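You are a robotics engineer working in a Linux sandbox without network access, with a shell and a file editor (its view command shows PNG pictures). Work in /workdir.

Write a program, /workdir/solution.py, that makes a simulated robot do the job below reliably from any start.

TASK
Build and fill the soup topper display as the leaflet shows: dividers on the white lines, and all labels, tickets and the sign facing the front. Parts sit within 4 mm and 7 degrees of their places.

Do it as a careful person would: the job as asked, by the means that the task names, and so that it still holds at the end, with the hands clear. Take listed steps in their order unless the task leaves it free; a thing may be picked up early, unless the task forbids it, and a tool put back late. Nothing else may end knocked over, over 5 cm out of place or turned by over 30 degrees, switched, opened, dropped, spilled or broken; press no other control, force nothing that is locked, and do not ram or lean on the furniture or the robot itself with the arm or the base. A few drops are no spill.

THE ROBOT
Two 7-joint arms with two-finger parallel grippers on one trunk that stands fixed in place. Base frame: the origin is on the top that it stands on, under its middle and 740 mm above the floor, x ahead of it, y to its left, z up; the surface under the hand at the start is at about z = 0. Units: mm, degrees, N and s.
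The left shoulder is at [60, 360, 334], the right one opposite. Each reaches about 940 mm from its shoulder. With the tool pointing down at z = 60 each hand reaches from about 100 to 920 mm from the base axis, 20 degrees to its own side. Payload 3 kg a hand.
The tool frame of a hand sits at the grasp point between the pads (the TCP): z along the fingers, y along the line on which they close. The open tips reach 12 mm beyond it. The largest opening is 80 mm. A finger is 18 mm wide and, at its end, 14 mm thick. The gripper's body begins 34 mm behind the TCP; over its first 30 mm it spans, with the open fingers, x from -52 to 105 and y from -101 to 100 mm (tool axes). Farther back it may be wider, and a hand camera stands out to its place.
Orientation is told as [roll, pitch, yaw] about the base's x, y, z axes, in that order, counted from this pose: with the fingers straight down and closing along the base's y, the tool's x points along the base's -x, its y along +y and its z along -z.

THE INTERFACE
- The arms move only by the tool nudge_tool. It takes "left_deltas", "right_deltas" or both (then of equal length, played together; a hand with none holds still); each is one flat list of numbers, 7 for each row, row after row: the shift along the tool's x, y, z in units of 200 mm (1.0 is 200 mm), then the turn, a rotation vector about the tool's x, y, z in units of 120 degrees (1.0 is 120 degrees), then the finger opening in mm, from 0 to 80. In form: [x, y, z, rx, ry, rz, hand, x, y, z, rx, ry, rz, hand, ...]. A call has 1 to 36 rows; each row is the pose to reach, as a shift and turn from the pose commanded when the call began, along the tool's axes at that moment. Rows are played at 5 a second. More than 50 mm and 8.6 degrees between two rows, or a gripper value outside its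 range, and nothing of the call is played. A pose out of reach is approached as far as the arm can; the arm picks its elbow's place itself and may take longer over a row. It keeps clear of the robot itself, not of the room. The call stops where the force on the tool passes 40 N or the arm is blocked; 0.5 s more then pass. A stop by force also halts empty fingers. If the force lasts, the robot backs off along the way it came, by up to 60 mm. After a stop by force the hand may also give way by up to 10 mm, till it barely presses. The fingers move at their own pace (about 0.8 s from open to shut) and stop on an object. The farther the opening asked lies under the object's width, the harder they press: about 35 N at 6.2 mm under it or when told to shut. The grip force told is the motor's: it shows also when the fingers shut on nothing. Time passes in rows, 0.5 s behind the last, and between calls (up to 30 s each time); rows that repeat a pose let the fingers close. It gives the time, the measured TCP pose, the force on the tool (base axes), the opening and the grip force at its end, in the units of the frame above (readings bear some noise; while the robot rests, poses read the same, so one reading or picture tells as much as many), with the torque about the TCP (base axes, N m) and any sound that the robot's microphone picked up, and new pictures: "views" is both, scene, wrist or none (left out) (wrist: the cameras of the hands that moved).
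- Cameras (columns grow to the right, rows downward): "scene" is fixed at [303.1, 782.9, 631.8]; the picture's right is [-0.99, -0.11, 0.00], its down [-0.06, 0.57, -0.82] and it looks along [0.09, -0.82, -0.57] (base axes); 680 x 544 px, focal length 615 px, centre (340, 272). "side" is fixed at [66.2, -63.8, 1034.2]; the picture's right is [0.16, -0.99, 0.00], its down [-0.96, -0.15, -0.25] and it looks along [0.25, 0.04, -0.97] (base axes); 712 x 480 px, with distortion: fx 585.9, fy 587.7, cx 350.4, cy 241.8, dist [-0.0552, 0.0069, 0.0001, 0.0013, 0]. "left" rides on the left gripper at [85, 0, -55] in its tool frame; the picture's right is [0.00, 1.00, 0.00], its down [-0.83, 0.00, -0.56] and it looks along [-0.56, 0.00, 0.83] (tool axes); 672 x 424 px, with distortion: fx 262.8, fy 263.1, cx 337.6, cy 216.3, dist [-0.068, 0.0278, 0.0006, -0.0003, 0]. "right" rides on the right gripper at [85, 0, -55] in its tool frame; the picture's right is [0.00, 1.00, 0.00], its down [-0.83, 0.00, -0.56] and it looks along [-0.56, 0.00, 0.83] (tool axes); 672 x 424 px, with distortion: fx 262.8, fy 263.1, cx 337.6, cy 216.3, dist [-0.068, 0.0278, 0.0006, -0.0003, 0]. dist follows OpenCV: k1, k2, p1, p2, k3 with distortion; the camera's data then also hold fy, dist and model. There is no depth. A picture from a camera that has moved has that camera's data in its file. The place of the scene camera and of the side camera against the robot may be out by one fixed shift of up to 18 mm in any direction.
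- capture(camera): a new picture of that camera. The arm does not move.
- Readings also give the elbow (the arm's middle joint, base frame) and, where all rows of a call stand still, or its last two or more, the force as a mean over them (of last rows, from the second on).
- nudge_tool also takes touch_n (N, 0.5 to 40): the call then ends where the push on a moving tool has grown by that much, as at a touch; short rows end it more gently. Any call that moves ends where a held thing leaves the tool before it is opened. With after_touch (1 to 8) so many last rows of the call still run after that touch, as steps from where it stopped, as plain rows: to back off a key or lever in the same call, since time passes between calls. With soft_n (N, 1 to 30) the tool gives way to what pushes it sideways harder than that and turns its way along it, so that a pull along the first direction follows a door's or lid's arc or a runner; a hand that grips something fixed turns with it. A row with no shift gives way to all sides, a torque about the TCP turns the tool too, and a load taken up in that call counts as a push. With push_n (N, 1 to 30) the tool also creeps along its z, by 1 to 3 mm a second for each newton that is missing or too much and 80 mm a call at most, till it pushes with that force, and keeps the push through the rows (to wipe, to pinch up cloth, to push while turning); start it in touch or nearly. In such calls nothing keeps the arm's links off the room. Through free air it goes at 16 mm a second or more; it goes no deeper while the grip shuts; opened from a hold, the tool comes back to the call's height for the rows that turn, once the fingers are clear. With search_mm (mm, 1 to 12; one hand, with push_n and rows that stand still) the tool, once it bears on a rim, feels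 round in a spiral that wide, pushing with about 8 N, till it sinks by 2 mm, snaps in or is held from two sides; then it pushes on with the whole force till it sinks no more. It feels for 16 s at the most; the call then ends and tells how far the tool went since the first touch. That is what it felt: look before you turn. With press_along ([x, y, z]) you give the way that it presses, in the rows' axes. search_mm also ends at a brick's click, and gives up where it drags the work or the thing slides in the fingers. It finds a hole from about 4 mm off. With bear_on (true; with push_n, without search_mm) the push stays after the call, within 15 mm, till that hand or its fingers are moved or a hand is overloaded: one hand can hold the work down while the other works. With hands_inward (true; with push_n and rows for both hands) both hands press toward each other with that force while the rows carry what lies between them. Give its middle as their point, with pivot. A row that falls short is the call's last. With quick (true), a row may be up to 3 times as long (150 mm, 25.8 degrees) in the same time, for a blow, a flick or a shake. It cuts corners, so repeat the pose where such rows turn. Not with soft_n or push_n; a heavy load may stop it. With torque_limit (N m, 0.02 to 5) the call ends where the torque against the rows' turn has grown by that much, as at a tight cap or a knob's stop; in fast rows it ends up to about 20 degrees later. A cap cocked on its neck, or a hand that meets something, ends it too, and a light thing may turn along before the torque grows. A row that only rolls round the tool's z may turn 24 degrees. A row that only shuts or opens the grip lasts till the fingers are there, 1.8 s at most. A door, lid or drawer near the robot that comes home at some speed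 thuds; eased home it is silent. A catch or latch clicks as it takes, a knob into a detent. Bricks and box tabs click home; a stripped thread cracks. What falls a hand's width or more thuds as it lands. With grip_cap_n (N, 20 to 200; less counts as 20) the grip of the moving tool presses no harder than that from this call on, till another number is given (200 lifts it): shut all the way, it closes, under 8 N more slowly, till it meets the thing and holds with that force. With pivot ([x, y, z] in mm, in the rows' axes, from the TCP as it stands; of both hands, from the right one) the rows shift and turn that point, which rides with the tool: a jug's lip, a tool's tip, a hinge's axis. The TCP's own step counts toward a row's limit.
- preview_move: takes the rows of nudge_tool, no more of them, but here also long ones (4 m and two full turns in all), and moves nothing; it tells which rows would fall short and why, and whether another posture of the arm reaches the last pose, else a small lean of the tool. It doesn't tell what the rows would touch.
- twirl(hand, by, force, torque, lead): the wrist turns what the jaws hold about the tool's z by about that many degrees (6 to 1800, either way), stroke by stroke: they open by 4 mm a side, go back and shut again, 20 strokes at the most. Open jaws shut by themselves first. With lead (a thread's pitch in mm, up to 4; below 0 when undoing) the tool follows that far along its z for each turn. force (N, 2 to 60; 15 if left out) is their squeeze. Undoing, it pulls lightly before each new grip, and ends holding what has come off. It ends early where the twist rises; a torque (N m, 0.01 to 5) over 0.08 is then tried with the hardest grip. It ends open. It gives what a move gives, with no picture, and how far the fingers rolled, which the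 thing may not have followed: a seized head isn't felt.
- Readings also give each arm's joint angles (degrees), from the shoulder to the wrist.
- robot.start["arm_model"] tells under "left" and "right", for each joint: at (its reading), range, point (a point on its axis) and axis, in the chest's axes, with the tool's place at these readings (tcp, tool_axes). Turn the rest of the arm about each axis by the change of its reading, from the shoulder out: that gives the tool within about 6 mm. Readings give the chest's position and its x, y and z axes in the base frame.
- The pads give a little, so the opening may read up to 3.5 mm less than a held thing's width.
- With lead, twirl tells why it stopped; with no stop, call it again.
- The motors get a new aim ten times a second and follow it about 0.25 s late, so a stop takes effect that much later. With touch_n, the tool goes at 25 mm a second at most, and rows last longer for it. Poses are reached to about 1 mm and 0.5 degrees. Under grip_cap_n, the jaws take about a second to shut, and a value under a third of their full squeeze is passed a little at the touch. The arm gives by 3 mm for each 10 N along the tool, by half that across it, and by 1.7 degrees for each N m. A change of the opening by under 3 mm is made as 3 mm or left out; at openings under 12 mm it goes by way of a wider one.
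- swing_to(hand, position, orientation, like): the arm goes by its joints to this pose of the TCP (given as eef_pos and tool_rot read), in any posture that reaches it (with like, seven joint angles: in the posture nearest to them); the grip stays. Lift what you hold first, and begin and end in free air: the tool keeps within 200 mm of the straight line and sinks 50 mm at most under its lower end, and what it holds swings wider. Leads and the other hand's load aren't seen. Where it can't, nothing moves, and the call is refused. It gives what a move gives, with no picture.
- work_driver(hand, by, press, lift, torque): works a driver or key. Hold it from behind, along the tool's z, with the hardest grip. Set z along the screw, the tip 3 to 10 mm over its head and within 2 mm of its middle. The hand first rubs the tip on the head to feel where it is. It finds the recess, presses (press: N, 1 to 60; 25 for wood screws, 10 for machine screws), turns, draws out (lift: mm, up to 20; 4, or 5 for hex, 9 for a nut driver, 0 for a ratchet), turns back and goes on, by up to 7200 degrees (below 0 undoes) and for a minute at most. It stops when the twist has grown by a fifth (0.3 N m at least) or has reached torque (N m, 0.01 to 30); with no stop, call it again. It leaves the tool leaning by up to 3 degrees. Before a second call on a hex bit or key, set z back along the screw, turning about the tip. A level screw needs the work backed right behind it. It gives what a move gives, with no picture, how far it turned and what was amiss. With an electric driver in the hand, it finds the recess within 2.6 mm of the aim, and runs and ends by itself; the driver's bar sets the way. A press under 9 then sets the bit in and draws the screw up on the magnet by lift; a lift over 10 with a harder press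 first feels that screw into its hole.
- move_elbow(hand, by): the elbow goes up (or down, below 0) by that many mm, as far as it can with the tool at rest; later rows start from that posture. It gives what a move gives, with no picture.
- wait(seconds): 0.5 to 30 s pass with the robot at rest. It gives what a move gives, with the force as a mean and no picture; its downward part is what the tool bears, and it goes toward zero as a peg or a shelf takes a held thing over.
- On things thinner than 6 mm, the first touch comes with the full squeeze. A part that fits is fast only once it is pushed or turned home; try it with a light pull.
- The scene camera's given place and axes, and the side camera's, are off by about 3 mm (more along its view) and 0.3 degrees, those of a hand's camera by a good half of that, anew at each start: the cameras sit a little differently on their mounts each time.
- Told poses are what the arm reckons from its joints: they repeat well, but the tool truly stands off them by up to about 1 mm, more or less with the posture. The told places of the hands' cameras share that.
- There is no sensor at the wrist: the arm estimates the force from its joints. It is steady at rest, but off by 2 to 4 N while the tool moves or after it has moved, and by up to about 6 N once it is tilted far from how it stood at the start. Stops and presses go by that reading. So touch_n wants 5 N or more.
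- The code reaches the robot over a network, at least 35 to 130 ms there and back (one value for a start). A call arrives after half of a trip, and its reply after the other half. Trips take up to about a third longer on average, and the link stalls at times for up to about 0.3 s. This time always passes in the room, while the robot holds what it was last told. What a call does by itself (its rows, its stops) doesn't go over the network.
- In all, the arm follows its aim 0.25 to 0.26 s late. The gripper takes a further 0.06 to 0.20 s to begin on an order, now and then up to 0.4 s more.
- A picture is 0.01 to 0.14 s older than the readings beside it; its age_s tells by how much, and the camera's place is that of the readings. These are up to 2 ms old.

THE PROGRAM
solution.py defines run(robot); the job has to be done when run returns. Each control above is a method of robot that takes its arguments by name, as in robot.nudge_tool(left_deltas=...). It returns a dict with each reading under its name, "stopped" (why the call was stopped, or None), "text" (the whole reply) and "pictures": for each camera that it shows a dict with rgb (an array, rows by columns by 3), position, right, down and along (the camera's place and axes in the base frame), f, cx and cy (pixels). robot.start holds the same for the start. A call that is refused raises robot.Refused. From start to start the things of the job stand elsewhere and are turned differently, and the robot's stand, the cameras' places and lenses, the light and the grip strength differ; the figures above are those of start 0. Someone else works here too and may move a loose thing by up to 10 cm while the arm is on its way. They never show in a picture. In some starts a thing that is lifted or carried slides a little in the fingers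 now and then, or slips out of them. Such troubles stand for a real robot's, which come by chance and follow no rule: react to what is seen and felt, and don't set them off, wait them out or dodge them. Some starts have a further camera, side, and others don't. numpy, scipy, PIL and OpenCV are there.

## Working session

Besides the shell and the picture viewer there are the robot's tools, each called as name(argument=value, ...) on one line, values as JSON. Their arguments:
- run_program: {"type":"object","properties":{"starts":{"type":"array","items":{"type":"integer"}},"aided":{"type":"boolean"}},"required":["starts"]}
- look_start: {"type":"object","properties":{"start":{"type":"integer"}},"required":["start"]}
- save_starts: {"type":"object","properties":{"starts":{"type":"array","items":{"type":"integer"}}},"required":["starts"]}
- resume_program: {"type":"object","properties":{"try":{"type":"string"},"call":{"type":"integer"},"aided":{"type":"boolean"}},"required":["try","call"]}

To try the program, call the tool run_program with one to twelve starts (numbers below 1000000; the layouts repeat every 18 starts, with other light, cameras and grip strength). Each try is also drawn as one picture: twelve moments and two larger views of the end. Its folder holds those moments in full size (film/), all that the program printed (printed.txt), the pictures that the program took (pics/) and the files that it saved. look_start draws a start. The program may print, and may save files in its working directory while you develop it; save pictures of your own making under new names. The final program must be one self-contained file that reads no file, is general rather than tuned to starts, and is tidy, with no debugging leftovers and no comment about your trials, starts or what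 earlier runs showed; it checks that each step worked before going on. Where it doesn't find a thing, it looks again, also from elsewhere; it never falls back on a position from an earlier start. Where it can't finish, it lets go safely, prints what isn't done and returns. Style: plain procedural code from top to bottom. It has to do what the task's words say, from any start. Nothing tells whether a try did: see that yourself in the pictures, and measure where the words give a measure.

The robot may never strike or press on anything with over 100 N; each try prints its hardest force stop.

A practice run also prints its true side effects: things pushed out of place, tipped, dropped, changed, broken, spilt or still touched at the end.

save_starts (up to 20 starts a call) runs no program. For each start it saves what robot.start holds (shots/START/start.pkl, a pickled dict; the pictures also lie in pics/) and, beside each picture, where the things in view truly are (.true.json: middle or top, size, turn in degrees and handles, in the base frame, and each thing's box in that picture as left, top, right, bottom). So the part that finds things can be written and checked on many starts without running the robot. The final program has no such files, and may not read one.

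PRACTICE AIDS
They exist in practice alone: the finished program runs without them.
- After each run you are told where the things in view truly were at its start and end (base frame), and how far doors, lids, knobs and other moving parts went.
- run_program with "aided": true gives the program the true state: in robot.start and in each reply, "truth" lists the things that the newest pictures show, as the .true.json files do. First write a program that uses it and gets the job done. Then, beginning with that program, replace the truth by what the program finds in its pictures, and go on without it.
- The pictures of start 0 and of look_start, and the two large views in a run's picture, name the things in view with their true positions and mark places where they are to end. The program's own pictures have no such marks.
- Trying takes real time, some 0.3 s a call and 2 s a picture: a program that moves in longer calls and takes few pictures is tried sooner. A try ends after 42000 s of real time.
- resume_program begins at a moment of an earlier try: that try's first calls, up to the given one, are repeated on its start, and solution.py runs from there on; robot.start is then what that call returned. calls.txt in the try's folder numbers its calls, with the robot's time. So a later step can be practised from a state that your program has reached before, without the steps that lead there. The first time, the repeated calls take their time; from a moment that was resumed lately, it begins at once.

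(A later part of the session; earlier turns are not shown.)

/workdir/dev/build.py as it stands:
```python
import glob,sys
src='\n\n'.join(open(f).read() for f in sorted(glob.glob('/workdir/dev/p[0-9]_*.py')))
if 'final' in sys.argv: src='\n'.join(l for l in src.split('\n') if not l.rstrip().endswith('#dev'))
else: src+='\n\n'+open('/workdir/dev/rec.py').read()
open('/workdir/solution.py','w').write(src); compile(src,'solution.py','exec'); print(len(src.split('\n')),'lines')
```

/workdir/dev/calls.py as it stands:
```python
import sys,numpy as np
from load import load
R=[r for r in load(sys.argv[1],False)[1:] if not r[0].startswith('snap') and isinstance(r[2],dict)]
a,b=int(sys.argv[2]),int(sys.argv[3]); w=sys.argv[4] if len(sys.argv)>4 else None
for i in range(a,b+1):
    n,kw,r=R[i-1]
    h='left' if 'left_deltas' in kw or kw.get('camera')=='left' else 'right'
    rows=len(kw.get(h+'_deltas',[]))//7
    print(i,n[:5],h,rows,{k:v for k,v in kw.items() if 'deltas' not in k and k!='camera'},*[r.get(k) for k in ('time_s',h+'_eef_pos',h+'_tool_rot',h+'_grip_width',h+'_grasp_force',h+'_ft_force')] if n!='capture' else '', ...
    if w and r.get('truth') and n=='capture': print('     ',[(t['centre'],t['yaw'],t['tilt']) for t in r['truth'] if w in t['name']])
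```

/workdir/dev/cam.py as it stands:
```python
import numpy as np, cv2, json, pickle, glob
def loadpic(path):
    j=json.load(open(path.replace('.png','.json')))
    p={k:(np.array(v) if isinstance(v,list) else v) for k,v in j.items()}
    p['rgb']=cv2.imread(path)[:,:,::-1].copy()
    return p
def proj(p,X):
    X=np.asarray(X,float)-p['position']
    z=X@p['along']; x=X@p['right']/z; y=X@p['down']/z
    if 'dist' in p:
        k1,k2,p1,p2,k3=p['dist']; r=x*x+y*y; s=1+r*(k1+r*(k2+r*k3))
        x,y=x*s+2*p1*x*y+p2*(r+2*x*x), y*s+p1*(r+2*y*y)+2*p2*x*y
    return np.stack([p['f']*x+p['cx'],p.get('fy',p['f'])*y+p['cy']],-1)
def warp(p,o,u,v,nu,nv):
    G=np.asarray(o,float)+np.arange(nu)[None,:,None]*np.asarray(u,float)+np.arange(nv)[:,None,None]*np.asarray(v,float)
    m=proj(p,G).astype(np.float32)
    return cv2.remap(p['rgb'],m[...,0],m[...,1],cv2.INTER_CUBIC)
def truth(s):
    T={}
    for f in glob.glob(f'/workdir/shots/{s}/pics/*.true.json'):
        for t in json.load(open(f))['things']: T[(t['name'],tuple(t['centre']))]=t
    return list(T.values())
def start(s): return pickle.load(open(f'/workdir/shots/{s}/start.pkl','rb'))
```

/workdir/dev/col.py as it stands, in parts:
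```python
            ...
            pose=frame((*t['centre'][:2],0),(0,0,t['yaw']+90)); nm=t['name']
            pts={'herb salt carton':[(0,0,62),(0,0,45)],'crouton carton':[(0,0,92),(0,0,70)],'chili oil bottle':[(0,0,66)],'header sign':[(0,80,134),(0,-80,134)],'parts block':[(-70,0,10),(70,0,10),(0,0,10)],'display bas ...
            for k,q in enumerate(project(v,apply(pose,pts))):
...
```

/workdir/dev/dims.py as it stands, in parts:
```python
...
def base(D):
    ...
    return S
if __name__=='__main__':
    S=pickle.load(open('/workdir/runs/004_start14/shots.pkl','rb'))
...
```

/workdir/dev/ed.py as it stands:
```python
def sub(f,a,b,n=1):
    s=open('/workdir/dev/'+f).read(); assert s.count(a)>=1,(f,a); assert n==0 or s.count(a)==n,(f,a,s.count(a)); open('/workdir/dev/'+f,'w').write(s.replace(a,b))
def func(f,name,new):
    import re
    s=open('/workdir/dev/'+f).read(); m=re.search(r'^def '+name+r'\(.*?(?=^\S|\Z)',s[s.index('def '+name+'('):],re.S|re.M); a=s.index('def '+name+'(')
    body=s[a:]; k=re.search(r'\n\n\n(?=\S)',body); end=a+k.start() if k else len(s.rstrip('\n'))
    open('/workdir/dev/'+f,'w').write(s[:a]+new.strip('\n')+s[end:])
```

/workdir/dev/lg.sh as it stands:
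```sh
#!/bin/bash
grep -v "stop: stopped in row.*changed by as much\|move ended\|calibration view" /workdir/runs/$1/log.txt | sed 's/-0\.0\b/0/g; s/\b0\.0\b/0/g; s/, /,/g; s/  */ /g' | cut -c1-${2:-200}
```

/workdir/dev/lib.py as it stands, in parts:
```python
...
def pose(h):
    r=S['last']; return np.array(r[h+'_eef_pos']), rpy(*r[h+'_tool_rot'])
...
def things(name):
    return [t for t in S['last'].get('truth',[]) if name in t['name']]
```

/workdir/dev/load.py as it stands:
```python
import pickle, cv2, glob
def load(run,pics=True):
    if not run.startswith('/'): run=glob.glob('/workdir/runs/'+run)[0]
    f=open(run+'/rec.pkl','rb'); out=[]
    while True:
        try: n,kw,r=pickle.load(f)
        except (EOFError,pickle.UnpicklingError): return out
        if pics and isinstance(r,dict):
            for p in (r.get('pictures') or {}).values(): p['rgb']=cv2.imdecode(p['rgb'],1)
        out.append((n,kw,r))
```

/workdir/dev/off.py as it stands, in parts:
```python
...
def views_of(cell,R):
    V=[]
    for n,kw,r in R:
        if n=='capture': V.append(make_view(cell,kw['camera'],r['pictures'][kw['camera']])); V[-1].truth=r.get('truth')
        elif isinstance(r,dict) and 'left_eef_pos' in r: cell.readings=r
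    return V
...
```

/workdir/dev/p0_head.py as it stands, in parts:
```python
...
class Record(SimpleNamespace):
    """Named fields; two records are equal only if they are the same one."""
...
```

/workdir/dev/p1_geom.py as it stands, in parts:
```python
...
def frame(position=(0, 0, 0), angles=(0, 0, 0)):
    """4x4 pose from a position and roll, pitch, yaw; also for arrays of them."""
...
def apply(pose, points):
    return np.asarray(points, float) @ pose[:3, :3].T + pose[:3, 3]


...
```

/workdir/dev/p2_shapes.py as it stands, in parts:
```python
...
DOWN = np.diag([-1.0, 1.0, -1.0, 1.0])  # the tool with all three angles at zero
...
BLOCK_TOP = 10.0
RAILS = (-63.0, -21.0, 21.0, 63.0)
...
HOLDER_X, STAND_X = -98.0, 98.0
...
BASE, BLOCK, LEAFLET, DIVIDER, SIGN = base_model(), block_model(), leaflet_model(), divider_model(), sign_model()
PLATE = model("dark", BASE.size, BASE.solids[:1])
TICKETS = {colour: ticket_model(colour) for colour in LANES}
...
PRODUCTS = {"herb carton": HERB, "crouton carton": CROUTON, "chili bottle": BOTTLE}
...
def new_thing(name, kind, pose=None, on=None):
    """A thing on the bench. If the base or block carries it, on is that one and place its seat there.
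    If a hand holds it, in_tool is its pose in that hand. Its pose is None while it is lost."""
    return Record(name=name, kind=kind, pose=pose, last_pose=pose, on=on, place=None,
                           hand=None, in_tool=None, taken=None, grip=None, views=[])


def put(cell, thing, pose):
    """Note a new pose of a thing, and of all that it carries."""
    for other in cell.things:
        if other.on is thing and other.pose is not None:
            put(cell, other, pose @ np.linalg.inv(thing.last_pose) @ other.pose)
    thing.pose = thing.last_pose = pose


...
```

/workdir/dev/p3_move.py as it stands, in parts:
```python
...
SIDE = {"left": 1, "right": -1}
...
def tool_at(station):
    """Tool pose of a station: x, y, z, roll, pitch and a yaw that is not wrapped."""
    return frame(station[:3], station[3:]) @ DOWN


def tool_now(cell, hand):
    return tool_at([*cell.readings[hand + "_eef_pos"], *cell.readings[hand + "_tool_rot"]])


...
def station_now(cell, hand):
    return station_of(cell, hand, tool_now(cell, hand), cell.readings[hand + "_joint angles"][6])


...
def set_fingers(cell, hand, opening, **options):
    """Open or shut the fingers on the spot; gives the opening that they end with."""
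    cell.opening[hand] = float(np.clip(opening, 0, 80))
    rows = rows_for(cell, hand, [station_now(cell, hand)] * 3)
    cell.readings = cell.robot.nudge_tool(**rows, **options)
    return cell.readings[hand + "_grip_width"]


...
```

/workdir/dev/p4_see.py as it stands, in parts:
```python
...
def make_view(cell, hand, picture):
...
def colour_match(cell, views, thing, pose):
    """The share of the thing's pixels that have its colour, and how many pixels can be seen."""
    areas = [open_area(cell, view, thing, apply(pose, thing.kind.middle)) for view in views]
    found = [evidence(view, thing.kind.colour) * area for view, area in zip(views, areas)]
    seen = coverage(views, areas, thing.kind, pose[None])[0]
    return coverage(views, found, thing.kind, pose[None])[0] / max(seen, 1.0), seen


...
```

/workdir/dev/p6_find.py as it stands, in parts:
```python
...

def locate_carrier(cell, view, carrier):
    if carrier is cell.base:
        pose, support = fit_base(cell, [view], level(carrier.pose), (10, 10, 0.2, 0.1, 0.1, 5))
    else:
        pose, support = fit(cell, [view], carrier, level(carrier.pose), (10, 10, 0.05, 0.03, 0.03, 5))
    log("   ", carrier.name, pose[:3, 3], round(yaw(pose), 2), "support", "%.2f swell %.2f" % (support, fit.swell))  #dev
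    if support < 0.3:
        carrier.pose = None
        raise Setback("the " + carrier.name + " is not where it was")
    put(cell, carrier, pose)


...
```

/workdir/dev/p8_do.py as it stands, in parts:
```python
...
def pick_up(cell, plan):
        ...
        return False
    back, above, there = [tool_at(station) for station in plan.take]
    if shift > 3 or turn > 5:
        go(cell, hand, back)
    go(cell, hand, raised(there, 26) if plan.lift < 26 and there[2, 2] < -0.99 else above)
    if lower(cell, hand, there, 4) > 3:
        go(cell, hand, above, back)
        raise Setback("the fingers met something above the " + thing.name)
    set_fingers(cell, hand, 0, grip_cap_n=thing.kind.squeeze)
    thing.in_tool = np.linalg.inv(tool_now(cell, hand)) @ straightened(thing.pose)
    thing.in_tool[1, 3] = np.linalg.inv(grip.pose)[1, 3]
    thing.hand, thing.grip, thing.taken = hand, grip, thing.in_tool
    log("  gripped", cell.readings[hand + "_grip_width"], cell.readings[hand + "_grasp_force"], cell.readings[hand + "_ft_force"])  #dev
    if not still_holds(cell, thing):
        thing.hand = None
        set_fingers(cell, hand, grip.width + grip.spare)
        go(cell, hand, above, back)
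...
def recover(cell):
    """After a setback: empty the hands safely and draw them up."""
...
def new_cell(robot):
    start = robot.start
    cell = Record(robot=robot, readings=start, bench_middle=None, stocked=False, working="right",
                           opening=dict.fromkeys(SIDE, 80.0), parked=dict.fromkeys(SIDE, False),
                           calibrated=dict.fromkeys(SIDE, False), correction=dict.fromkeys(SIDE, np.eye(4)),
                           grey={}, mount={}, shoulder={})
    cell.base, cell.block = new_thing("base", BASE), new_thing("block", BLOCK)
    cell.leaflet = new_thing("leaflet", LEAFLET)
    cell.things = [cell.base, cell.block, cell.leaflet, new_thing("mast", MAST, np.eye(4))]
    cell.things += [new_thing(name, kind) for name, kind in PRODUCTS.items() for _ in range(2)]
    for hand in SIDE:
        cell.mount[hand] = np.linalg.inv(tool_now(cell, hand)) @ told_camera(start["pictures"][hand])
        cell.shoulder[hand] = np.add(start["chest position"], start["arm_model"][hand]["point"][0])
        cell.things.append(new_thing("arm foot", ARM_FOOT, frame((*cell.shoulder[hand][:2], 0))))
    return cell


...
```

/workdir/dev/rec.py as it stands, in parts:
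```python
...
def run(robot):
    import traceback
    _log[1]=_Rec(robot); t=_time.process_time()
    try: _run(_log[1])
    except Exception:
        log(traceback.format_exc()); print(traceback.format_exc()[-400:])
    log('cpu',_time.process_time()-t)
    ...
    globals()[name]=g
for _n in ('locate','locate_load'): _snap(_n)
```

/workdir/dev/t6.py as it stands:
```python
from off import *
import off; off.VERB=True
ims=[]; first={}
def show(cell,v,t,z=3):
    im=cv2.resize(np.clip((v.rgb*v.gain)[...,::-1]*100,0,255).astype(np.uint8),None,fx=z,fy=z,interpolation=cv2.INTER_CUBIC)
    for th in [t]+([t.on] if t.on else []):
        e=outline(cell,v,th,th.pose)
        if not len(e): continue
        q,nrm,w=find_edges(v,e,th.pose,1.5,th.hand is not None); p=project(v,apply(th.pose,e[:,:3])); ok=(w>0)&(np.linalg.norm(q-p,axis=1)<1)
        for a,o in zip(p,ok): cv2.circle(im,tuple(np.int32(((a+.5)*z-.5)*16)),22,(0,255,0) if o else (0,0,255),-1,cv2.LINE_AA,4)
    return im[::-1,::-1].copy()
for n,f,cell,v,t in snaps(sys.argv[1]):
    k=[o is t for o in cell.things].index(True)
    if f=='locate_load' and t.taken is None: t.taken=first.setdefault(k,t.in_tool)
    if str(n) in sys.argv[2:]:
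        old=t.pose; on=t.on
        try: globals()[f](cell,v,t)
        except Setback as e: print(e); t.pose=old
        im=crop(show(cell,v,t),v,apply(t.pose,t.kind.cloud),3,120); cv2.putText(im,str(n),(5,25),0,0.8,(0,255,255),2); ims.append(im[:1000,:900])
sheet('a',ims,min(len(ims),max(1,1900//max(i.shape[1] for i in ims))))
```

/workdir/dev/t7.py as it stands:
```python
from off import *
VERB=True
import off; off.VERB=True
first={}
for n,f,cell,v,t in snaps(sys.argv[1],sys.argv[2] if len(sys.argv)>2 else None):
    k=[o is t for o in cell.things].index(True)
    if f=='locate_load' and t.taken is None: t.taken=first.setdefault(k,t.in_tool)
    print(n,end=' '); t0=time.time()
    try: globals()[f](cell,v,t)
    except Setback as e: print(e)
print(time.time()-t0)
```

```bash
cd /workdir/dev && cat > dry.py <<'E'
# planner dry run: perfect perception, no physics, rough IK
import off; from off import *
import cam
from scipy.spatial.transform import Rotation as Rot
def fk(m,q):
    T=np.eye(4); ax=[];pt=[]
    for a,p,d in zip(m['axis'],m['point'],np.subtract(q,m['at'])):
        a=np.array(a);p=np.array(p); ax.append(T[:3,:3]@a); pt.append(apply(T,p))
        M=np.eye(4); M[:3,:3]=Rot.from_rotvec(a*d,degrees=True).as_matrix(); M[:3,3]=p-M[:3,:3]@p; T=T@M
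    E=np.eye(4); E[:3,:3]=np.array(m['tool_axes']).T; E[:3,3]=m['tcp']; return T@E,np.array(ax),np.array(pt)
def ik(m,q,goal):
    goal=frame((0,0,-334))@goal; lo,hi=np.array(m['range']).T; q=np.array(q,float)
    for it in range(25):
        T,ax,pt=fk(m,q); e=np.r_[goal[:3,3]-T[:3,3],200*Rot.from_matrix(goal[:3,:3]@T[:3,:3].T).as_rotvec()]
        if np.linalg.norm(e)<.5 and it>2: return q,True
        J=np.c_[np.cross(ax,T[:3,3]-pt),200*ax].T; P=J.T@np.linalg.inv(J@J.T+30*np.eye(6))
        g=np.cross(ax,pt[3]-pt)[:,2]*(np.arange(7)<3)/1500-np.radians(np.maximum(0,q-hi+12)-np.maximum(0,lo+12-q))
        q=np.clip(q+np.degrees(np.clip(P@e+(np.eye(7)-P@J)@g*(it<3),-.3,.3)),lo,hi)
    return q,np.linalg.norm(e)<4
class Fake:
    class Refused(Exception): pass
    def __init__(s,k): s.start=cam.start(k); s.r=dict(s.start); s.truth=None; s.n=0; s.cell=None
    def play(s,kw):
        h='left' if 'left_deltas' in kw else 'right'; T=tool_at([*s.r[h+'_eef_pos'],*s.r[h+'_tool_rot']]); q=s.r[h+'_joint angles']; bad=[]
        for k,row in enumerate(np.reshape(kw[h+'_deltas'],(-1,7))):
            L=np.eye(4); L[:3,3]=row[:3]*200; L[:3,:3]=Rot.from_rotvec(row[3:6]*120,degrees=True).as_matrix(); G=T@L
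            q,ok=ik(s.start['arm_model'][h],q,G)
            if not ok: bad.append((k,np.int32(q).tolist()))
        return h,G,q,row[6],bad
    def preview_move(s,**kw):
        bad=s.play(kw)[4]; return {'text':'fall short %s'%bad[:1] if bad else 'ok'}
    def nudge_tool(s,**kw):
        h,G,q,w,bad=s.play(kw); s.n+=1
        if bad: print('   (out of reach',h,np.int32(G[:3,3]),bad[0],')')
        if 'grip_cap_n' in kw: s.w=s.plan.grip.width
        elif w>0: s.w=0
        s.r={**s.r,h+'_eef_pos':G[:3,3],h+'_tool_rot':Rot.from_matrix((G@DOWN)[:3,:3]).as_euler('xyz',degrees=True),h+'_joint angles':q,h+'_grip_width':max(w,s.w),'stopped':None}
        return s.r
def setup(cell,k):
    T=cam.truth(k); P=lambda t:frame((*t['centre'][:2],0),(0,0,t['yaw']+90)); get=lambda w:[t for t in T if w in t['name']]
    d=get('divider'); base=get('display base') or [{'centre':[{0:368}.get(k,0),8],'yaw':-90}]
    put(cell,cell.base,frame((*BASES[k],0))); cell.bench_middle=np.array(BASES[k],float)
    put(cell,cell.block,frame((*np.mean([t['centre'][:2] for t in d],0),0),(0,0,d[0]['yaw']+90))); put(cell,cell.leaflet,P(get('leaflet')[0]))
    for n in PRODUCTS:
        for th,t in zip([x for x in cell.things if x.name==n],get(n.split()[0])): put(cell,th,P(t))
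    parts=[(new_thing('divider',DIVIDER),frame((0,y,BLOCK_TOP))) for y in RAILS]+[(new_thing('sign',SIGN),frame((STAND_X,0,BLOCK_TOP)))]
    parts+=[(new_thing(c+' ticket',TICKETS[c]),frame((HOLDER_X,y,BLOCK_TOP))) for c,y in (('yellow',63),('green',0),('red',-63))]
    for th,pl in parts: th.on,th.place=cell.block,pl; put(cell,th,cell.block.pose@pl); cell.things.append(th)
    cell.stocked=True; cell.calibrated=dict.fromkeys(SIDE,True)
    for th in cell.things:
        if th.pose is None: print('   (no truth for',th.name,')'); put(cell,th,frame((BASES[k][0]+200,BASES[k][1]-450,0)))
    return True
import json,os
BASES={}
for k in range(18):
    b=[t for t in cam.truth(k) if 'display base' in t['name']]
    BASES[k]=b[0]['centre'][:2] if b else None
BASES.update({int(k):v for k,v in json.load(open('/workdir/dev/bases.json')).items()} if os.path.exists('/workdir/dev/bases.json') else {})
if __name__=='__main__':
  off.VERB='v' in sys.argv
  for k in [int(a) for a in sys.argv[1:] if a!='v']:
    R=Fake(k); R.w=0; t0=time.time(); out=[]
    if BASES[k] is None: print(k,'no base'); continue
    off.first_look=lambda c,s:[]; off.find_all=lambda c,v:setup(c,k); off.look=lambda c,h:None
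    for n in ('locate','locate_load','locate_carrier'): setattr(off,n,lambda *a,**kw:None)
    off.check_around=lambda *a:True
    def pk(cell,plan,f=pick_up):
        R.plan=plan; out.append('%s%s%s/%d%s'%(plan.hand[0].upper(),plan.thing.name[:3],'' if np.linalg.norm(plan.goal[:2,3]-cell.base.pose[:2,3])<110 else '>aside',round(plan.take[2][4]),'e' if plan.grip.width==32 else '')); return f(cell,plan)
    off.pick_up=pk
    def rc(cell,*a): out.append('SETBACK(%s)'%sys.exc_info()[1]); return recover(cell,*a)
    off.recover=rc
    try: off.run(R)
    except Exception: import traceback; traceback.print_exc()
    print(k,' '.join(out),'%ds'%(time.time()-t0),flush=True)
E
python3 -c "
from dry import *
print(BASES)"
```

```text
{0: None, 1: [418.0, 8.0], 2: None, 3: [418.0, 8.0], 4: [418.0, 8.0], 5: [368.0, -42.0], 6: [368.0, -42.0], 7: None, 8: [418.0, 8.0], 9: [418.0, 8.0], 10: [368.0, -42.0], 11: [368.0, -42.0], 12: [418.0, 8.0], 13: None, 14: [368.0, 58.0], 15: [268.0, -42.0], 16: None, 17: [418.0, 8.0]}
```

```bash
cd /workdir/dev && python3 - <<'E'
from off import *
import cam,json
out={}
for k in (0,2,7,13,16):
    s=cam.start(k); cell=new_cell(Record(start=s))
    V=[make_view(cell,h,s['pictures'][h]) for h in SIDE]
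    best=max(((colour_match(cell,V,new_thing('p',PLATE),frame((x,y,0)))[0],x,y) for x in (268,318,368,418) for y in (-42,8,58)))
    print(k,best); out[k]=best[1:]
json.dump(out,open('bases.json','w'))
E
(ulimit -v 2500000; python3 dry.py 0 2>&1 | tail -20)
```

```text
0 (np.float64(1.0), 368, -42)
2 (np.float64(0.14402513807694303), 418, 58)
7 (np.float64(1.0), 318, 58)
13 (np.float64(0.9309708241104807), 268, 58)
16 (np.float64(0.9089394592489516), 418, -42)
0 Rdiv/0 Rdiv/0 Rdiv/0 Ldiv/0 Ryel/0 Rgre/10 Rred/0 Rher/0 Rher/0 Lcro/0 Lcro/0 Rchi>aside/0 Rchi/20 Lchi/0 Lsig/0 66s
```

```bash
cd /workdir/dev && python3 - <<'E'
from off import *
import cam,json
out={}
for k in (0,2,7,13,16):
    s=cam.start(k); r=[]
    for x in (268,318,368,418):
      for y in (-42,8,58):
        sc=0
        for c in ('scene','side'):
            if c not in s['pictures']: continue
            p=s['pictures'][c]; p={a:np.array(b) if isinstance(b,list) else b for a,b in p.items()}
            w=cam.warp(p,(x-120,y-130,12),(2,0,0),(0,2,0),120,130).mean(2); m=np.zeros_like(w,bool); m[15:115,15:105]=1
            sc+=np.median(w[~m])-w[m].mean()+ (w[~m].mean()-w[m].mean())
        r.append((round(sc),x,y))
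    r.sort(); print(k,r[-2:]); out[k]=r[-1][1:]
json.dump(out,open('bases.json','w'))
E
(ulimit -v 2500000; python3 dry.py 1 2 3 4 5 6 7 8 > /tmp/d1 2>&1 & python3 dry.py 9 10 11 12 13 14 15 16 17 > /tmp/d2 2>&1; wait; cat /tmp/d1 /tmp/d2 | cut -c1-330)
```

```text
0 [(99, 418, 8), (141, 368, 8)]
2 [(121, 368, -42), (163, 368, 8)]
7 [(101, 418, 58), (162, 418, 8)]
13 [(127, 368, -42), (168, 368, 8)]
16 [(112, 418, -42), (121, 418, 8)]
1 Rdiv/0 Rdiv/0 Rdiv/0 Rdiv/0 Ryel/0 Rgre/10 Rred/0 Rher/0 Rcro>aside/0 Rher/10 Rcro/0 Rcro/0 Rchi/20 Rchi/0 Rsig/0 34s
2 Rcro>aside/0 Rdiv/0 Rdiv/0 Rdiv/0 Rdiv/0 Ryel/0 Rgre/0 Rred/0 Rher/0 Lher/0 Lcro/0 Lcro/0 Rchi/20 Rchi/20 Lsig/0 41s
3 Rdiv/0 Rdiv/0 Rdiv/0 Rdiv/10 Ryel/0e Rcro>aside/0 Rgre/-10 Rred/0 Rher/0 Rher/0 Rcro/0 Rcro/0 Rchi/20 Rchi/0 Rsig/0 28s
   (no truth for crouton carton )
Not done: chili bottle, chili bottle, sign
4 Rdiv/0 Rdiv/0 Rdiv/0 Rdiv/10 Ryel/0e Rgre/0 Rred/-10e Rher/0 Rher/0 Rcro/0 Lcro/0 Lchi>aside/0 Lchi>aside/0 Lchi>aside/0 Lchi>aside/0 Lchi>aside/0 165s
   (out of reach right [ 319 -484  149] (2, [-4, -25, -29, 174, -25, 30, -149]) )
   (out of reach right [ 320 -485  110] (0, [-2, -20, -31, 174, -25, 24, -148]) )
   (out of reach right [ 320 -485   84] (0, [1, -13, -35, 174, -26, 17, -148]) )
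   (out of reach right [ 320 -485   84] (0, [10, -5, -43, 174, -23, 10, -150]) )
   (out of reach right [ 320 -485   96] (0, [10, -8, -44, 174, -27, 12, -147]) )
   (out of reach right [ 320 -485  149] (0, [6, -16, -43, 174, -33, 21, -143]) )
5 Rdiv/0 Rdiv/0 Rdiv/0 Rdiv/0 Ryel/0 Rgre/20 Rred/0 Rher/0 Rher/20 Lcro/0 Rcro/0 Rchi/20 Rchi/0 Rsig/0 24s
6 Rdiv/10 Rdiv/0 Rdiv/0 Rdiv/0 Ryel/0 Rgre/0 Rred/0 Rher/0 Rchi>aside/0 Rher/30 Rcro/0 Lcro/0 Lchi/20 Rchi/0 Rsig/0 42s
7 Rdiv/0 Rdiv/0 Rdiv/0 Ldiv/0 Ryel/0 Rcro>aside/0 Rgre/10 Rred/0 Rher/0 Lher/0 Lcro/0 Lcro/0 Lchi/20 Rchi/0 Rsig/0 27s
8 Rdiv/0 Rdiv/0 Rdiv/0 Rdiv/20 Ryel/0 Rgre/10 Rred/0 Rher/0 Rher/0 Rcro/0 Lcro/0 Lchi/20 Lchi/0 Lsig/0 25s
9 Rdiv/0 Rdiv/0 Ldiv/0 Ldiv/0 Ryel/0 Rgre/0 Rred/0 Rher/0 Rher/0 Rcro/0 Rcro/0 Lchi>aside/-10 Lchi/20 Rchi/0 Lsig/0 65s
10 Rdiv/0 Rdiv/0 Rdiv/0 Rdiv/0 Ryel/-10 Rgre/10 Rred/0 Rher/0 Rher/20 Rcro/0 Rcro/20 Rchi/30 Rchi/0 Rsig/0 34s
11 Rcro>aside/0 Rdiv/0 Rdiv/0 Rdiv/0 Rdiv/0 Ryel/0e Rgre/10 Rred/0 Rher/0 Lher/0 Lcro/0 Rcro/0 Rchi/20 Rchi/0 Rsig/0 37s
12 Rdiv/0 Rdiv/0 Rdiv/0 Rdiv/20 Ryel/0 Rgre/0 Rred/0 Rher/0 Rher/0 Rcro/0 Lcro/0 Rchi/20 Rchi/0 Rsig/0 29s
13 Rdiv/0 Rdiv/0 Rdiv/0 Rdiv/0 Ryel/0e Rgre/10 Rred/0 Lher/0 Lher/0 Lcro/0 Rcro/0 Rchi>aside/20 Rchi/20 Rchi/0 Rsig/0 62s
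Not done: green ticket, red ticket, herb carton, herb carton, crouton carton, crouton carton, chili bottle, chili bottle, sign
14 Rdiv/0 Rdiv/0 Rdiv/0 Rdiv/10 Ryel/30e SETBACK(the green ticket cannot be reached) SETBACK(the green ticket cannot be reached) SETBACK(the green ticket cannot be reached) SETBACK(the green ticket cannot be reached) SETBACK(the green ticket cannot be reached) 32s
Not done: divider, yellow ticket, green ticket, red ticket, herb carton, herb carton, crouton carton, crouton carton, chili bottle, chili bottle, sign
15 Rdiv/10 Rdiv/0 Rdiv/0 SETBACK(the divider cannot be reached) SETBACK(the divider cannot be reached) SETBACK(the divider cannot be reached) SETBACK(the divider cannot be reached) SETBACK(the divider cannot be reached) 43s
16 Rdiv/0 Rdiv/0 Rdiv/0 Ldiv/0 Ryel/0 Rgre/0 Rred/0 Lher/0 Lher/0 Lcro/0 Rcro/0 Rchi/20 Lchi/0 Lsig/0 24s
17 Rdiv/0 Rdiv/0 Rdiv/0 Ldiv/10 Lyel/40e Rgre/0e Rchi>aside/0 Rgre/0 Rred/0 Rher/0 Rher/0 Rcro/0 Rcro/10 Rchi/20 Rchi/0 Rsig/0 37s
```

```bash
cd /workdir && python3 dev/build.py
```

```text
1474 lines
```

run_program(starts=[8,16], aided=true)

```text
start 8: the program ran to its end; ended at 213 s after 122 calls; force stops 0; side effects: none; picture: runs/011_start8/film.png
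truly, at the start (base frame, mm): lane divider middle [347.0, 330.0, 29.0], turned -103.0 degrees; lane divider middle [338.0, 289.0, 29.0], turned -103.0 degrees; lane divider middle [328.0, 248.0, 29.0], turned -103.0 degrees; lane divider middle [319.0, 207.0, 29.0], turned -103.0 degrees; header sign middle [431.0, 245.0, 83.0], turned -103.0 degrees; herb salt carton middle [381.0, -397.0, 31.0], turned -125.0 degrees; herb salt carton middle [529.0, -282.0, 31.0], turned 124.0 degrees; green price ticket middle [237.0, 291.0, 30.0], turned -103.0 degrees; crouton carton middle [340.0, -185.0, 46.0], turned -153.0 degrees; crouton carton middle [256.0, -169.0, 46.0], turned -173.0 degrees; yellow price ticket middle [252.0, 352.0, 30.0], turned -103.0 degrees; chili oil bottle middle [220.0, -383.0, 53.0], turned 93.0 degrees; chili oil bottle middle [193.0, -46.0, 53.0], turned 179.0 degrees; red price ticket middle [223.0, 229.0, 30.0], turned -103.0 degrees; display base middle [418.0, 8.0, 20.0], turned -90.0 degrees; leaflet middle [674.0, 64.0, 133.0], turned -93.0 degrees
truly, at the end (base frame, mm): lane divider middle [347.0, 329.0, 29.0], turned -103.0 degrees; lane divider middle [417.0, 32.0, 31.0], turned -90.0 degrees; lane divider middle [418.0, -28.0, 31.0], turned -90.0 degrees; lane divider middle [418.0, -64.0, 31.0], turned -90.0 degrees; header sign middle [431.0, 245.0, 83.0], turned -103.0 degrees; herb salt carton middle [381.0, -397.0, 31.0], turned -125.0 degrees; herb salt carton middle [529.0, -282.0, 31.0], turned 124.0 degrees; green price ticket middle [237.0, 290.0, 30.0], turned -103.0 degrees; crouton carton middle [340.0, -185.0, 46.0], turned -153.0 degrees; crouton carton middle [256.0, -169.0, 46.0], turned -173.0 degrees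; yellow price ticket middle [252.0, 351.0, 30.0], turned -103.0 degrees; chili oil bottle middle [220.0, -383.0, 53.0], turned 93.0 degrees; chili oil bottle middle [193.0, -46.0, 53.0], turned 179.0 degrees; red price ticket middle [223.0, 229.0, 30.0], turned -103.0 degrees
Not done: divider, yellow ticket, green ticket, red ticket, herb carton, herb carton, crouton carton, crouton carton, chili bottle, chili bottle, sign

start 16: the program ran to its end; ended at 781 s after 440 calls; force stops 0; side effects: none; picture: runs/011_start16/film.png
truly, at the start (base frame, mm): lane divider middle [372.0, 312.0, 29.0], turned -80.0 degrees; lane divider middle [379.0, 271.0, 29.0], turned -80.0 degrees; lane divider middle [386.0, 229.0, 29.0], turned -80.0 degrees; lane divider middle [393.0, 188.0, 29.0], turned -80.0 degrees; header sign middle [481.0, 267.0, 83.0], turned -80.0 degrees; herb salt carton middle [529.0, -196.0, 31.0], turned -57.0 degrees; herb salt carton middle [205.0, -215.0, 31.0], turned 159.0 degrees; green price ticket middle [286.0, 233.0, 30.0], turned -80.0 degrees; crouton carton middle [510.0, -402.0, 46.0], turned 176.0 degrees; crouton carton middle [250.0, -98.0, 46.0], turned 12.0 degrees; yellow price ticket middle [275.0, 295.0, 30.0], turned -80.0 degrees; chili oil bottle middle [455.0, -258.0, 53.0], turned 129.0 degrees; chili oil bottle middle [221.0, -314.0, 53.0], turned 120.0 degrees; red price ticket middle [297.0, 171.0, 30.0], turned -80.0 degrees; leaflet middle [675.0, 12.0, 133.0], turned -93.0 degrees; parts block middle [382.0, 250.0, 18.0], turned -80.0 degrees
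truly, at the end (base frame, mm): lane divider middle [418.0, 30.0, 31.0], turned -90.0 degrees; lane divider middle [418.0, -17.0, 31.0], turned -90.0 degrees; lane divider middle [418.0, -78.0, 31.0], turned -90.0 degrees; lane divider middle [418.0, -114.0, 31.0], turned -90.0 degrees; header sign middle [481.0, 268.0, 83.0], turned -80.0 degrees; herb salt carton middle [396.0, -96.0, 43.0], turned -90.0 degrees; herb salt carton middle [440.0, -95.0, 43.0], turned -89.0 degrees; green price ticket middle [339.0, -97.0, 32.0], turned -90.0 degrees; crouton carton middle [370.0, -51.0, 54.0], turned -90.0 degrees; crouton carton middle [440.0, -48.0, 58.0], turned -90.0 degrees; yellow price ticket middle [338.0, -48.0, 32.0], turned -90.0 degrees; chili oil bottle middle [455.0, -258.0, 53.0], turned 129.0 degrees; chili oil bottle middle [221.0, -314.0, 53.0], turned 120.0 degrees; red price ticket middle [339.0, 6.0, 32.0], turned -90.0 degrees; drying board middle [298.0, 750.0, 20.0], turned -90.0 degrees; cover plate middle [243.0, 790.0, 15.0], turned -90.0 degrees
Not done: crouton carton, chili bottle, chili bottle, sign
```

```bash
cd /workdir; dev/lg.sh 011_start8 190 | tail -22; echo ------; dev/lg.sh 011_start16 190 | sed -n '/STEP yellow/,$p' | grep -v "^\[[0-9]*\] \(base\|block\) " | head -120
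```

```text
[109] try divider right [324.4,334.0,41.0,0,-20.0,-13.1] [444.0,78.8,43.2,0.1,-20.0,179.9] cost 109.2 room 5.8
[110] preview: 18 right hand would fall short: row 4,5,8,9,10,15,16,17,18 (row 4: the arm would meet the other arm; short by 25.0 mm and 2.0 degrees; another posture of the arm rea
[110] SETBACK the divider cannot be reached
[111] try divider right [324.4,334.0,41.0,0,20.0,166.9] [444.0,78.8,43.2,-0.1,20.0,-0.1] cost 71.8 room 5.8
[112] preview: 15 right hand would fall short: row 4,5,8,9,10,11 (row 4: the arm would meet the other arm; short by 34.0 mm and 16.0 degrees; another posture of the arm reaches the la
[112] try divider right [324.4,334.0,41.0,0,20.0,166.9] [394.0,78.9,43.1,0.1,20.0,180.0] cost 89.8 room 1.5
[113] preview: 15 right hand would fall short: row 4,5,8,9,10,12,13,14,15 (row 4: the arm would meet the other arm; short by 34.0 mm and 16.0 degrees; another posture of the arm re
[113] try divider right [324.4,334.0,41.0,0,-20.0,-13.1] [394.0,78.9,43.1,-0.1,-20.0,0] cost 108.5 room 1.5
[114] preview: 15 right hand would fall short: row 4,5,9,10 (row 4: the arm would meet the other arm; short by 30.0 mm and 2.0 degrees; another posture of the arm reaches the last pose)
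[114] try divider right [324.4,334.0,41.0,0,-20.0,-13.1] [444.0,78.8,43.2,0.1,-20.0,179.9] cost 109.2 room 5.8
[115] preview: 18 right hand would fall short: row 4,5,9,10,15,16,17,18 (row 4: the arm would meet the other arm; short by 30.0 mm and 2.0 degrees; another posture of the arm reache
[115] SETBACK the divider cannot be reached
[116] try divider right [324.4,334.0,41.0,0,20.0,166.9] [444.0,78.8,43.2,-0.1,20.0,-0.1] cost 71.8 room 5.8
[117] preview: 15 right hand would fall short: row 4,5,9,10,11 (row 4: the arm would meet the other arm; short by 37.0 mm and 16.0 degrees; another posture of the arm reaches the last 
[117] try divider right [324.4,334.0,41.0,0,20.0,166.9] [394.0,78.9,43.1,0.1,20.0,180.0] cost 89.8 room 1.5
[118] preview: 15 right hand would fall short: row 4,5,9,10,12,13,14,15 (row 4: the arm would meet the other arm; short by 37.0 mm and 16.0 degrees; another posture of the arm reach
[118] try divider right [324.4,334.0,41.0,0,-20.0,-13.1] [394.0,78.9,43.1,-0.1,-20.0,0] cost 108.5 room 1.5
[119] preview: 15 right hand would fall short: row 4,5,9,10 (row 4: the arm would meet the other arm; short by 32.0 mm and 2.0 degrees; another posture of the arm reaches the last pose)
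[119] try divider right [324.4,334.0,41.0,0,-20.0,-13.1] [444.0,78.8,43.2,0.1,-20.0,179.9] cost 109.2 room 5.8
[120] preview: 18 right hand would fall short: row 4,5,9,10,15,16,17,18 (row 4: the arm would meet the other arm; short by 32.0 mm and 2.0 degrees; another posture of the arm reache
[120] SETBACK the divider cannot be reached
[122] cpu 59.3
------
[114] STEP yellow ticket [-79.0,-6.0] 196.6
[114] try yellow ticket right [275.1,295.5,45.0,0,10.0,99.9] [338.9,-48.1,47.2,0,10.1,90.0] cost 51.8 room 2.4
[117] SETBACK the right hand was stopped on its way
[118] try yellow ticket right [275.1,295.5,45.0,0,10.0,99.9] [338.9,-48.1,47.2,0,10.1,90.0] cost 36.8 room 2.4
[121] yellow ticket [275.0,295.6,10.0] 10.0 support 0.9 ERR [0.1,0.6,0] 0 tilt 0.3/0
[124] gripped 3.5 43.7 [2.3,-1.8,0]
[127] held yellow ticket 0.69 0.85 [-0.1,-0.2,-0.2,0.1,0,-0.1] [-2.1,-0.2,0.6,0.1,0.1,0] ERR [0.7,0.6,0.4] 0.1 tilt 0/0 ERR [0.4,2.4,-0.7] 0.1 tilt 0.1/0
[130] held yellow ticket 0.93 0.93 [0,0,0,0,0,0] [0.6,-0.1,-0.4,0,0.2,0] ERR [-0.3,1.7,0.1] -0.1 tilt 0.2/0 ERR [-0.3,1.2,0.6] -0.1 tilt 0.1/0
[130] off aim [-1.1,-0.3,-0.4,0.1,0.2,0]
[132] lowered: short -0.5 lateral [0.1,0.5] [2.2,1.6,0.6] 3.5
[136] yellow ticket [339.2,-48.1,12.0] 0.2 support 1.0 ERR [0.2,0,0] 0.2 tilt 0.1/0
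[136] misfit yellow ticket 0.6 0.3
[136] STEP green ticket [-79.0,-54.0] 233.8
[136] aside: crouton carton [252.7,-96.8,1.1]
[136] try crouton carton right [252.7,-96.8,85.1,0,0,103.7] [180.0,-63.1,84.0,0,0,0] cost 5.3 room 27.6
[139] crouton carton [250.2,-98.1,0.7] 102.2 support 1.0 ERR [0.2,0.2,0.7] 0.2 tilt 0.3/0
[142] gripped 50.8 16.4 [2.0,-0.3,0]
[145] held crouton carton 0.55 0.73 [-0.1,-0.2,-0.1,0.1,0,0] [-1.9,-0.9,0,0,1.5,0] ERR [-0.4,0.7,0.7] 0.1 tilt 0.5/1 ERR [0.1,1.6,0.6] 0.1 tilt 1.8/1
[148] held crouton carton 0.74 0.74 [0,0.1,0,0,0,0] [0,0.1,0,0.1,0.1,0] ERR [0.8,-0.5,0.5] 0 tilt 0.1/1 ERR [0.8,-0.5,0.6] 0 tilt 0.1/1
[148] off aim [-0.2,-0.7,0.3,0,0,0.1]
[150] lowered: short 0.7 lateral [0.5,-1.1] [1.6,0.4,-0.5] 50.8
[154] crouton carton [179.2,-63.3,-0.2] -0.2 support 1.0 ERR [0.3,0.6,-0.2] -0.2 tilt 0.2/0
[154] try green ticket right [285.9,233.5,45.0,0,0,99.9] [339.3,-95.4,47.2,0.2,0.1,90.0] cost 9.2 room 3.9
[157] green ticket [285.7,233.8,10.1] 10.2 support 1.0 ERR [-0.2,0.8,0.1] 0.2 tilt 0.1/0
[160] gripped 2.5 44.4 [2.5,-0.7,1.3]
[163] held green ticket 0.60 0.86 [-0.1,-0.2,-0.1,-0.1,0,0] [-1.5,-0.2,-0.2,-0.2,-0.1,0] ERR [0.2,0.9,-0.3] 0.2 tilt 0.6/0 ERR [-0.1,2.3,-0.3] 0.2 tilt 0.7/0
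[166] held green ticket 0.86 0.91 [0.1,0,0.1,0.1,0,0] [-0.3,0.1,0.3,0.2,0.9,0] ERR [0.3,1.7,-0.2] -0.1 tilt 0.2/0 ERR [0.3,1.8,-0.4] -0.1 tilt 0.9/0
[166] off aim [0.7,-0.4,0.3,-0.1,0,-0.1]
[168] lowered: short 8.5 lateral [0.1,1.0] [4.2,-0.2,-0.4] 2.5
[170] held green ticket 0.86 0.88 [0.1,0,0.1,0,0,0] [-0.5,0,0.5,0,0.8,0] ERR [0,2.1,0.1] -0.5 tilt 0.7/1 ERR [0,2.4,-0.3] -0.5 tilt 1.4/1
[170] off aim [-1.2,-0.3,0.7,0.3,-0.4,0.4]
[172] lowered: short 8.4 lateral [0.3,0.9] [2.7,-0.5,-1.4] 2.5
[174] held green ticket 0.76 0.87 [0.1,0,0.1,0.1,0,0] [-1.3,0,0.8,0.1,2.5,0] ERR [0.2,1.4,0.2] 0 tilt 0.1/0 ERR [0.2,2.1,-0.5] 0 tilt 2.5/0
[174] off aim [0.4,0.1,-0.1,-0.1,-2.4,-0.1]
[176] held green ticket 0.84 0.91 [-0.1,0,-0.1,0,0,0] [0.4,0,0,0,-1.4,0] ERR [0.2,2.8,-0.4] 0 tilt 0.1/2 ERR [0.2,2.7,-0.4] 0 tilt 1.4/2
[176] off aim [-0.7,-0.5,-0.2,0,1.5,0]
[178] held green ticket 0.88 0.90 [0.1,0,0.1,0,0,0] [0.2,0,0.2,0,-0.5,0] ERR [0.4,2.5,-0.6] 0 tilt 0.3/1 ERR [0.4,2.4,-0.7] 0 tilt 0.8/1
[178] off aim [-0.2,-0.2,0.2,-0.1,0.3,-0.1]
[180] lowered: short 8.6 lateral [0.5,0.8] [2.3,-0.6,0.6] 2.5
[182] held green ticket 0.88 0.91 [0.1,0,0.1,0,0,0] [0.3,0,0.1,-0.1,-0.3,0] ERR [-0.3,2.8,-0.8] -0.5 tilt 0.5/0 ERR [-0.3,2.6,-0.8] -0.5 tilt 0.2/0
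[182] off aim [0.5,-0.3,-0.4,-0.1,-0.4,0.5]
[184] lowered: short 10.1 lateral [0.6,0] [2.9,0.4,1.0] 2.5
[186] held green ticket 0.90 0.90 [0,0,0,0.1,0,0] [0.6,0,-0.3,0.2,-0.6,0] ERR [0.7,2.4,-0.3] 0 tilt 0.4/0 ERR [0.7,2.0,0] 0 tilt 0.2/0
[186] off aim [-0.8,-1.5,0.1,-0.2,-0.3,0]
[188] held green ticket 0.84 0.90 [0,0,0,-0.1,0,0] [-0.6,0,0,0,1.2,0] ERR [0.5,2.1,-0.3] 0 tilt 0.4/1 ERR [0.5,2.3,-0.3] 0 tilt 0.9/1
[188] off aim [0.5,-0.1,0.3,0,-0.9,-0.1]
[190] held green ticket 0.84 0.88 [0,0,0,-0.1,0,0] [0.6,0,0.1,0,-1.4,0] ERR [0.1,3.1,0.1] 0 tilt 0.5/2 ERR [0.1,2.9,0.1] 0 tilt 1.3/2
[190] off aim [0.4,0.1,-0.5,0.3,-0.2,-0.2]
[192] lowered: short 9.9 lateral [0.5,0.2] [3.5,-0.3,0.4] 2.5
[194] held green ticket 0.89 0.89 [0.1,0,0,0,0,0] [1.2,0,-0.7,0.1,-0.4,0] ERR [-0.1,2.3,-0.6] 0.4 tilt 0.4/2 ERR [0,1.3,0.1] 0.4 tilt 0.1/2
[194] off aim [-0.4,1.3,-0.3,0,-0.2,0.3]
[196] lowered: short 9.3 lateral [0.1,0.8] [2.9,-1.2,-0.6] 2.5
[198] held green ticket 0.84 0.91 [0.1,-0.1,0.1,0.1,0,0] [0.9,-0.1,0,0.1,-1.2,0] ERR [0.8,3.2,-0.7] 0.4 tilt 0.5/2 ERR [0.8,2.7,-0.6] 0.4 tilt 1.3/2
[198] off aim [-2.8,-1.4,-0.2,0.4,1.2,0.4]
[200] held green ticket 0.86 0.89 [0,0.2,-0.1,0,0,0] [-0.1,0.2,-0.1,0.1,0.5,0] ERR [0.1,2.2,-0.7] -0.2 tilt 0.3/1 ERR [0.1,2.2,-0.7] -0.2 tilt 0.7/1
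[200] off aim [0.4,-0.1,0.9,-0.4,-0.1,-0.2]
[202] lowered: short 8.6 lateral [0.1,0.4] [2.3,-1.0,1.8] 2.5
[204] held green ticket 0.93 0.93 [-0.1,0.1,-0.1,0,0,0] [0.2,0.1,-0.4,-0.1,0.3,0] ERR [-0.1,2.5,-0.7] 0.4 tilt 0.3/1 ERR [-0.1,2.2,-0.5] 0.4 tilt 0.3/1
[204] off aim [1.2,1.3,-0.3,0.1,0.2,0.4]
[206] held green ticket 0.85 0.88 [-0.1,0.1,-0.1,0,0,0] [0.7,0.1,-0.4,0,-1.1,0] ERR [0.1,1.8,-0.6] 0 tilt 0.1/1 ERR [0.1,1.4,-0.3] 0 tilt 1.0/1
[206] off aim [0,0.4,-0.1,-0.3,0.1,-0.1]
[208] lowered: short 10.3 lateral [-0.3,0.5] [2.5,0.1,1.0] 2.5
[210] held green ticket 0.84 0.88 [0,0,-0.1,0,0,0] [0.5,0.1,-0.6,0.2,0.7,0] ERR [0.8,2.6,-0.7] 0.1 tilt 0.4/0 ERR [0.8,2.0,-0.2] 0.1 tilt 0.8/0
[210] off aim [-0.7,-1.2,-0.3,0.1,-0.1,0.1]
[212] lowered: short 9.9 lateral [0.3,0.4] [1.0,-1.2,1.0] 2.5
[214] held green ticket 0.87 0.92 [0,0.1,0,-0.1,0,0] [0.1,0.1,-0.4,-0.2,0.9,0] ERR [0,2.2,-0.3] 0.1 tilt 0.4/0 ERR [0,1.9,0] 0.1 tilt 0.7/0
[214] off aim [-1.8,1.6,0.3,0.1,0.3,0.1]
[216] held green ticket 0.91 0.93 [0,0.1,-0.1,0.1,0,0] [0.7,0.1,-0.8,0.1,0.5,0] ERR [0.8,2.6,-0.5] 0.1 tilt 0.4/0 ERR [0.8,1.7,0.2] 0.1 tilt 0.6/0
[216] off aim [-0.2,-1.2,-0.1,-0.5,0.1,0.1]
[218] lowered: short -1.2 lateral [0.4,1.1] [2.8,0.6,1.9] 2.5
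[222] green ticket [338.8,-96.0,12.2] 0.3 support 1.0 ERR [-0.2,1.0,0.2] 0.3 tilt 0.1/0
[222] misfit green ticket 0.4 0.3
[222] STEP red ticket [-79.0,48.0] 337.8
[222] try red ticket right [296.6,171.3,45.0,0,0,99.9] [339.1,6.2,47.0,0.2,0.1,90.0] cost 9.2 room 3.9
[225] red ticket [296.7,172.4,10.0] 10.0 support 0.9 ERR [-0.2,1.4,0] 0 tilt 0.3/0
[228] gripped 2.5 44.0 [2.8,-0.7,0.7]
[231] held red ticket 0.56 0.61 [-0.1,-0.3,-0.1,0,0,0] [-1.1,-0.3,0.3,-0.2,0.7,0] ERR [0.5,1.5,0.4] 0 tilt 0.7/0 ERR [0.3,2.2,-0.1] 0.1 tilt 0.9/0
[234] held red ticket 0.83 0.88 [-0.1,-0.4,0,-0.2,0,0] [-1.2,-0.4,0.4,-0.3,1.0,0] ERR [0.7,1.3,0.1] 0.2 tilt 0.4/1 ERR [0.6,2.1,-0.3] 0.2 tilt 1.1/1
[234] off aim [0.5,-0.5,0,0.3,0,0.2]
[236] lowered: short -0.1 lateral [0,0.2] [0.8,-0.2,3.0] 2.5
[240] red ticket [339.3,5.7,12.0] 0.2 support 1.0 ERR [0.3,-0.3,0] 0.2 tilt 0.1/0
[240] misfit red ticket 0.3 0.3
[240] STEP herb carton [21.5,-54.0] 361.7
[240] try herb carton right [524.4,-196.0,58.9,0,0,211.1] [439.9,-95.8,66.0,-0.1,0.1,0] cost 17.8 room 0.5
[243] herb carton [530.3,-194.7,4.2] 33.2 support 1.0 ERR [1.2,1.2,4.2] 0.2 tilt 0.2/0
[243] new plan needed 6.0 177.9 ['chili bottle']
[243] try herb carton left [206.5,-212.2,57.1,0,0,-113.7] [439.9,-95.8,66.0,-0.1,0.1,0] cost 20.6 room 3.2
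[249] herb carton [205.4,-214.2,1.9] -110.7 support 1.0 ERR [0.4,0.9,1.9] 0.3 tilt 0.1/0
[252] gripped 27.2 17.3 [-0.5,0.3,0.8]
[255] held herb carton 0.65 0.80 [0,-0.3,0.1,0.1,0,0] [-1.6,-0.5,0.7,-0.1,0.9,0] ERR [0.8,1.0,2.0] -0.3 tilt 0.5/0 ERR [0.2,0,1.4] -0.3 tilt 0.9/0
[258] held herb carton 0.77 0.77 [0,0,0,-0.1,0,0] [-0.5,0,0,-0.2,1.0,0] ERR [0.5,-0.3,0.8] -0.9 tilt 0.4/1 ERR [0.7,-0.3,0.9] -0.9 tilt 1.4/1
[258] off aim [0.4,-0.4,0.3,-0.2,-0.3,0.1]
[260] lowered: short 1.3 lateral [0.8,-0.2] [-0.3,-0.6,2.2] 27.2
[264] herb carton [440.4,-94.9,12.1] 0.7 support 0.8 ERR [0.4,-0.2,0.1] -0.3 tilt 0.5/0
[264] misfit herb carton 1.1 0.9
[264] STEP herb carton [-21.5,-54.0] 408.4
[264] try herb carton left [530.3,-194.7,58.2,0,10.0,33.2] [396.6,-95.9,66.2,0,10.0,0] cost 37.3 room 1.9
[267] herb carton [528.0,-196.8,3.2] 33.5 support 0.9 ERR [-1.1,-0.8,3.2] 0.5 tilt 0.2/0
[271] gripped 27.0 17.4 [0.7,0.2,1.4]
[273] stop: stopped in row 4 (left hand): the held thing left the tool; the commanded pose is now the measured one
[273] SETBACK the left hand was stopped
[280] found herb carton [532.7,-198.7,0] 27.0 match 1.0 463
[280] try herb carton right [534.0,-197.4,54.0,0,10.0,33.8] [396.6,-95.9,66.2,0,10.0,0] cost 37.4 room 1.9
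[284] herb carton [534.6,-195.1,-0.2] 34.0 support 1.0 ERR [0.6,-0.1,-0.2] 0 tilt 0.1/0
[287] gripped 27.2 16.8 [2.1,-1.2,-0.3]
[290] held herb carton 0.64 0.83 [-0.2,-0.3,-0.2,-0.1,0,0] [-1.4,-0.3,-0.5,-0.2,1.5,0] ERR [1.1,0.2,-0.3] 0.1 tilt 0.2/0 ERR [1.7,0.6,-0.2] 0 tilt 1.5/0
[293] held herb carton 0.76 0.76 [0,0,-0.1,0,0,0] [0,0,-0.4,0.1,0.5,0] ERR [1.3,-0.1,0] -0.5 tilt 0.2/1 ERR [1.1,-0.1,0.3] -0.5 tilt 0.6/1
[293] off aim [-0.5,0,-0.3,0.3,0.1,-0.4]
[295] lowered: short 0 lateral [0.6,-0.5] [2.7,-2.8,0.1] 27.2
[299] herb carton [396.3,-96.4,12.1] -0.1 support 0.8 ERR [0.4,-0.5,0.1] -0.1 tilt 0.2/0
[299] misfit herb carton 0.6 0.1
[299] STEP crouton carton [21.5,-6.0] 465.8
[299] try crouton carton right [179.2,-63.3,83.8,0,0,-0.2] [439.7,-48.0,96.0,0,0.1,-0.1] cost 0.1 room 8.9
[302] crouton carton [179.3,-63.7,-0.3] -0.2 support 1.0 ERR [0.4,0.2,-0.3] -0.2 tilt 0.2/0
[305] gripped 50.8 17.1 [3.0,-1.0,-0.9]
[308] held crouton carton 0.56 0.73 [-0.1,0.1,0.1,-0.2,0,0.1] [-1.7,-0.1,-0.6,-0.4,1.4,0] ERR [0.6,0.5,0.2] -0.3 tilt 0.1/0 ERR [1.3,0.4,0.9] -0.2 tilt 1.5/0
[311] held crouton carton 0.74 0.74 [0,0,0,-0.1,0,0] [-0.2,0,0.2,0,0.1,0] ERR [1.7,-0.5,0.6] -0.2 tilt 0.4/1 ERR [1.9,-0.5,0.4] -0.2 tilt 0.5/1
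[311] off aim [-0.5,0.2,-0.4,0.2,-0.4,-0.1]
[313] lowered: short 0.9 lateral [0,0.1] [3.0,-1.0,1.0] 50.8
[317] crouton carton [440.3,-48.1,12.1] -0.1 support 0.9 ERR [0.2,0,0.1] -0.1 tilt 0.1/0
```

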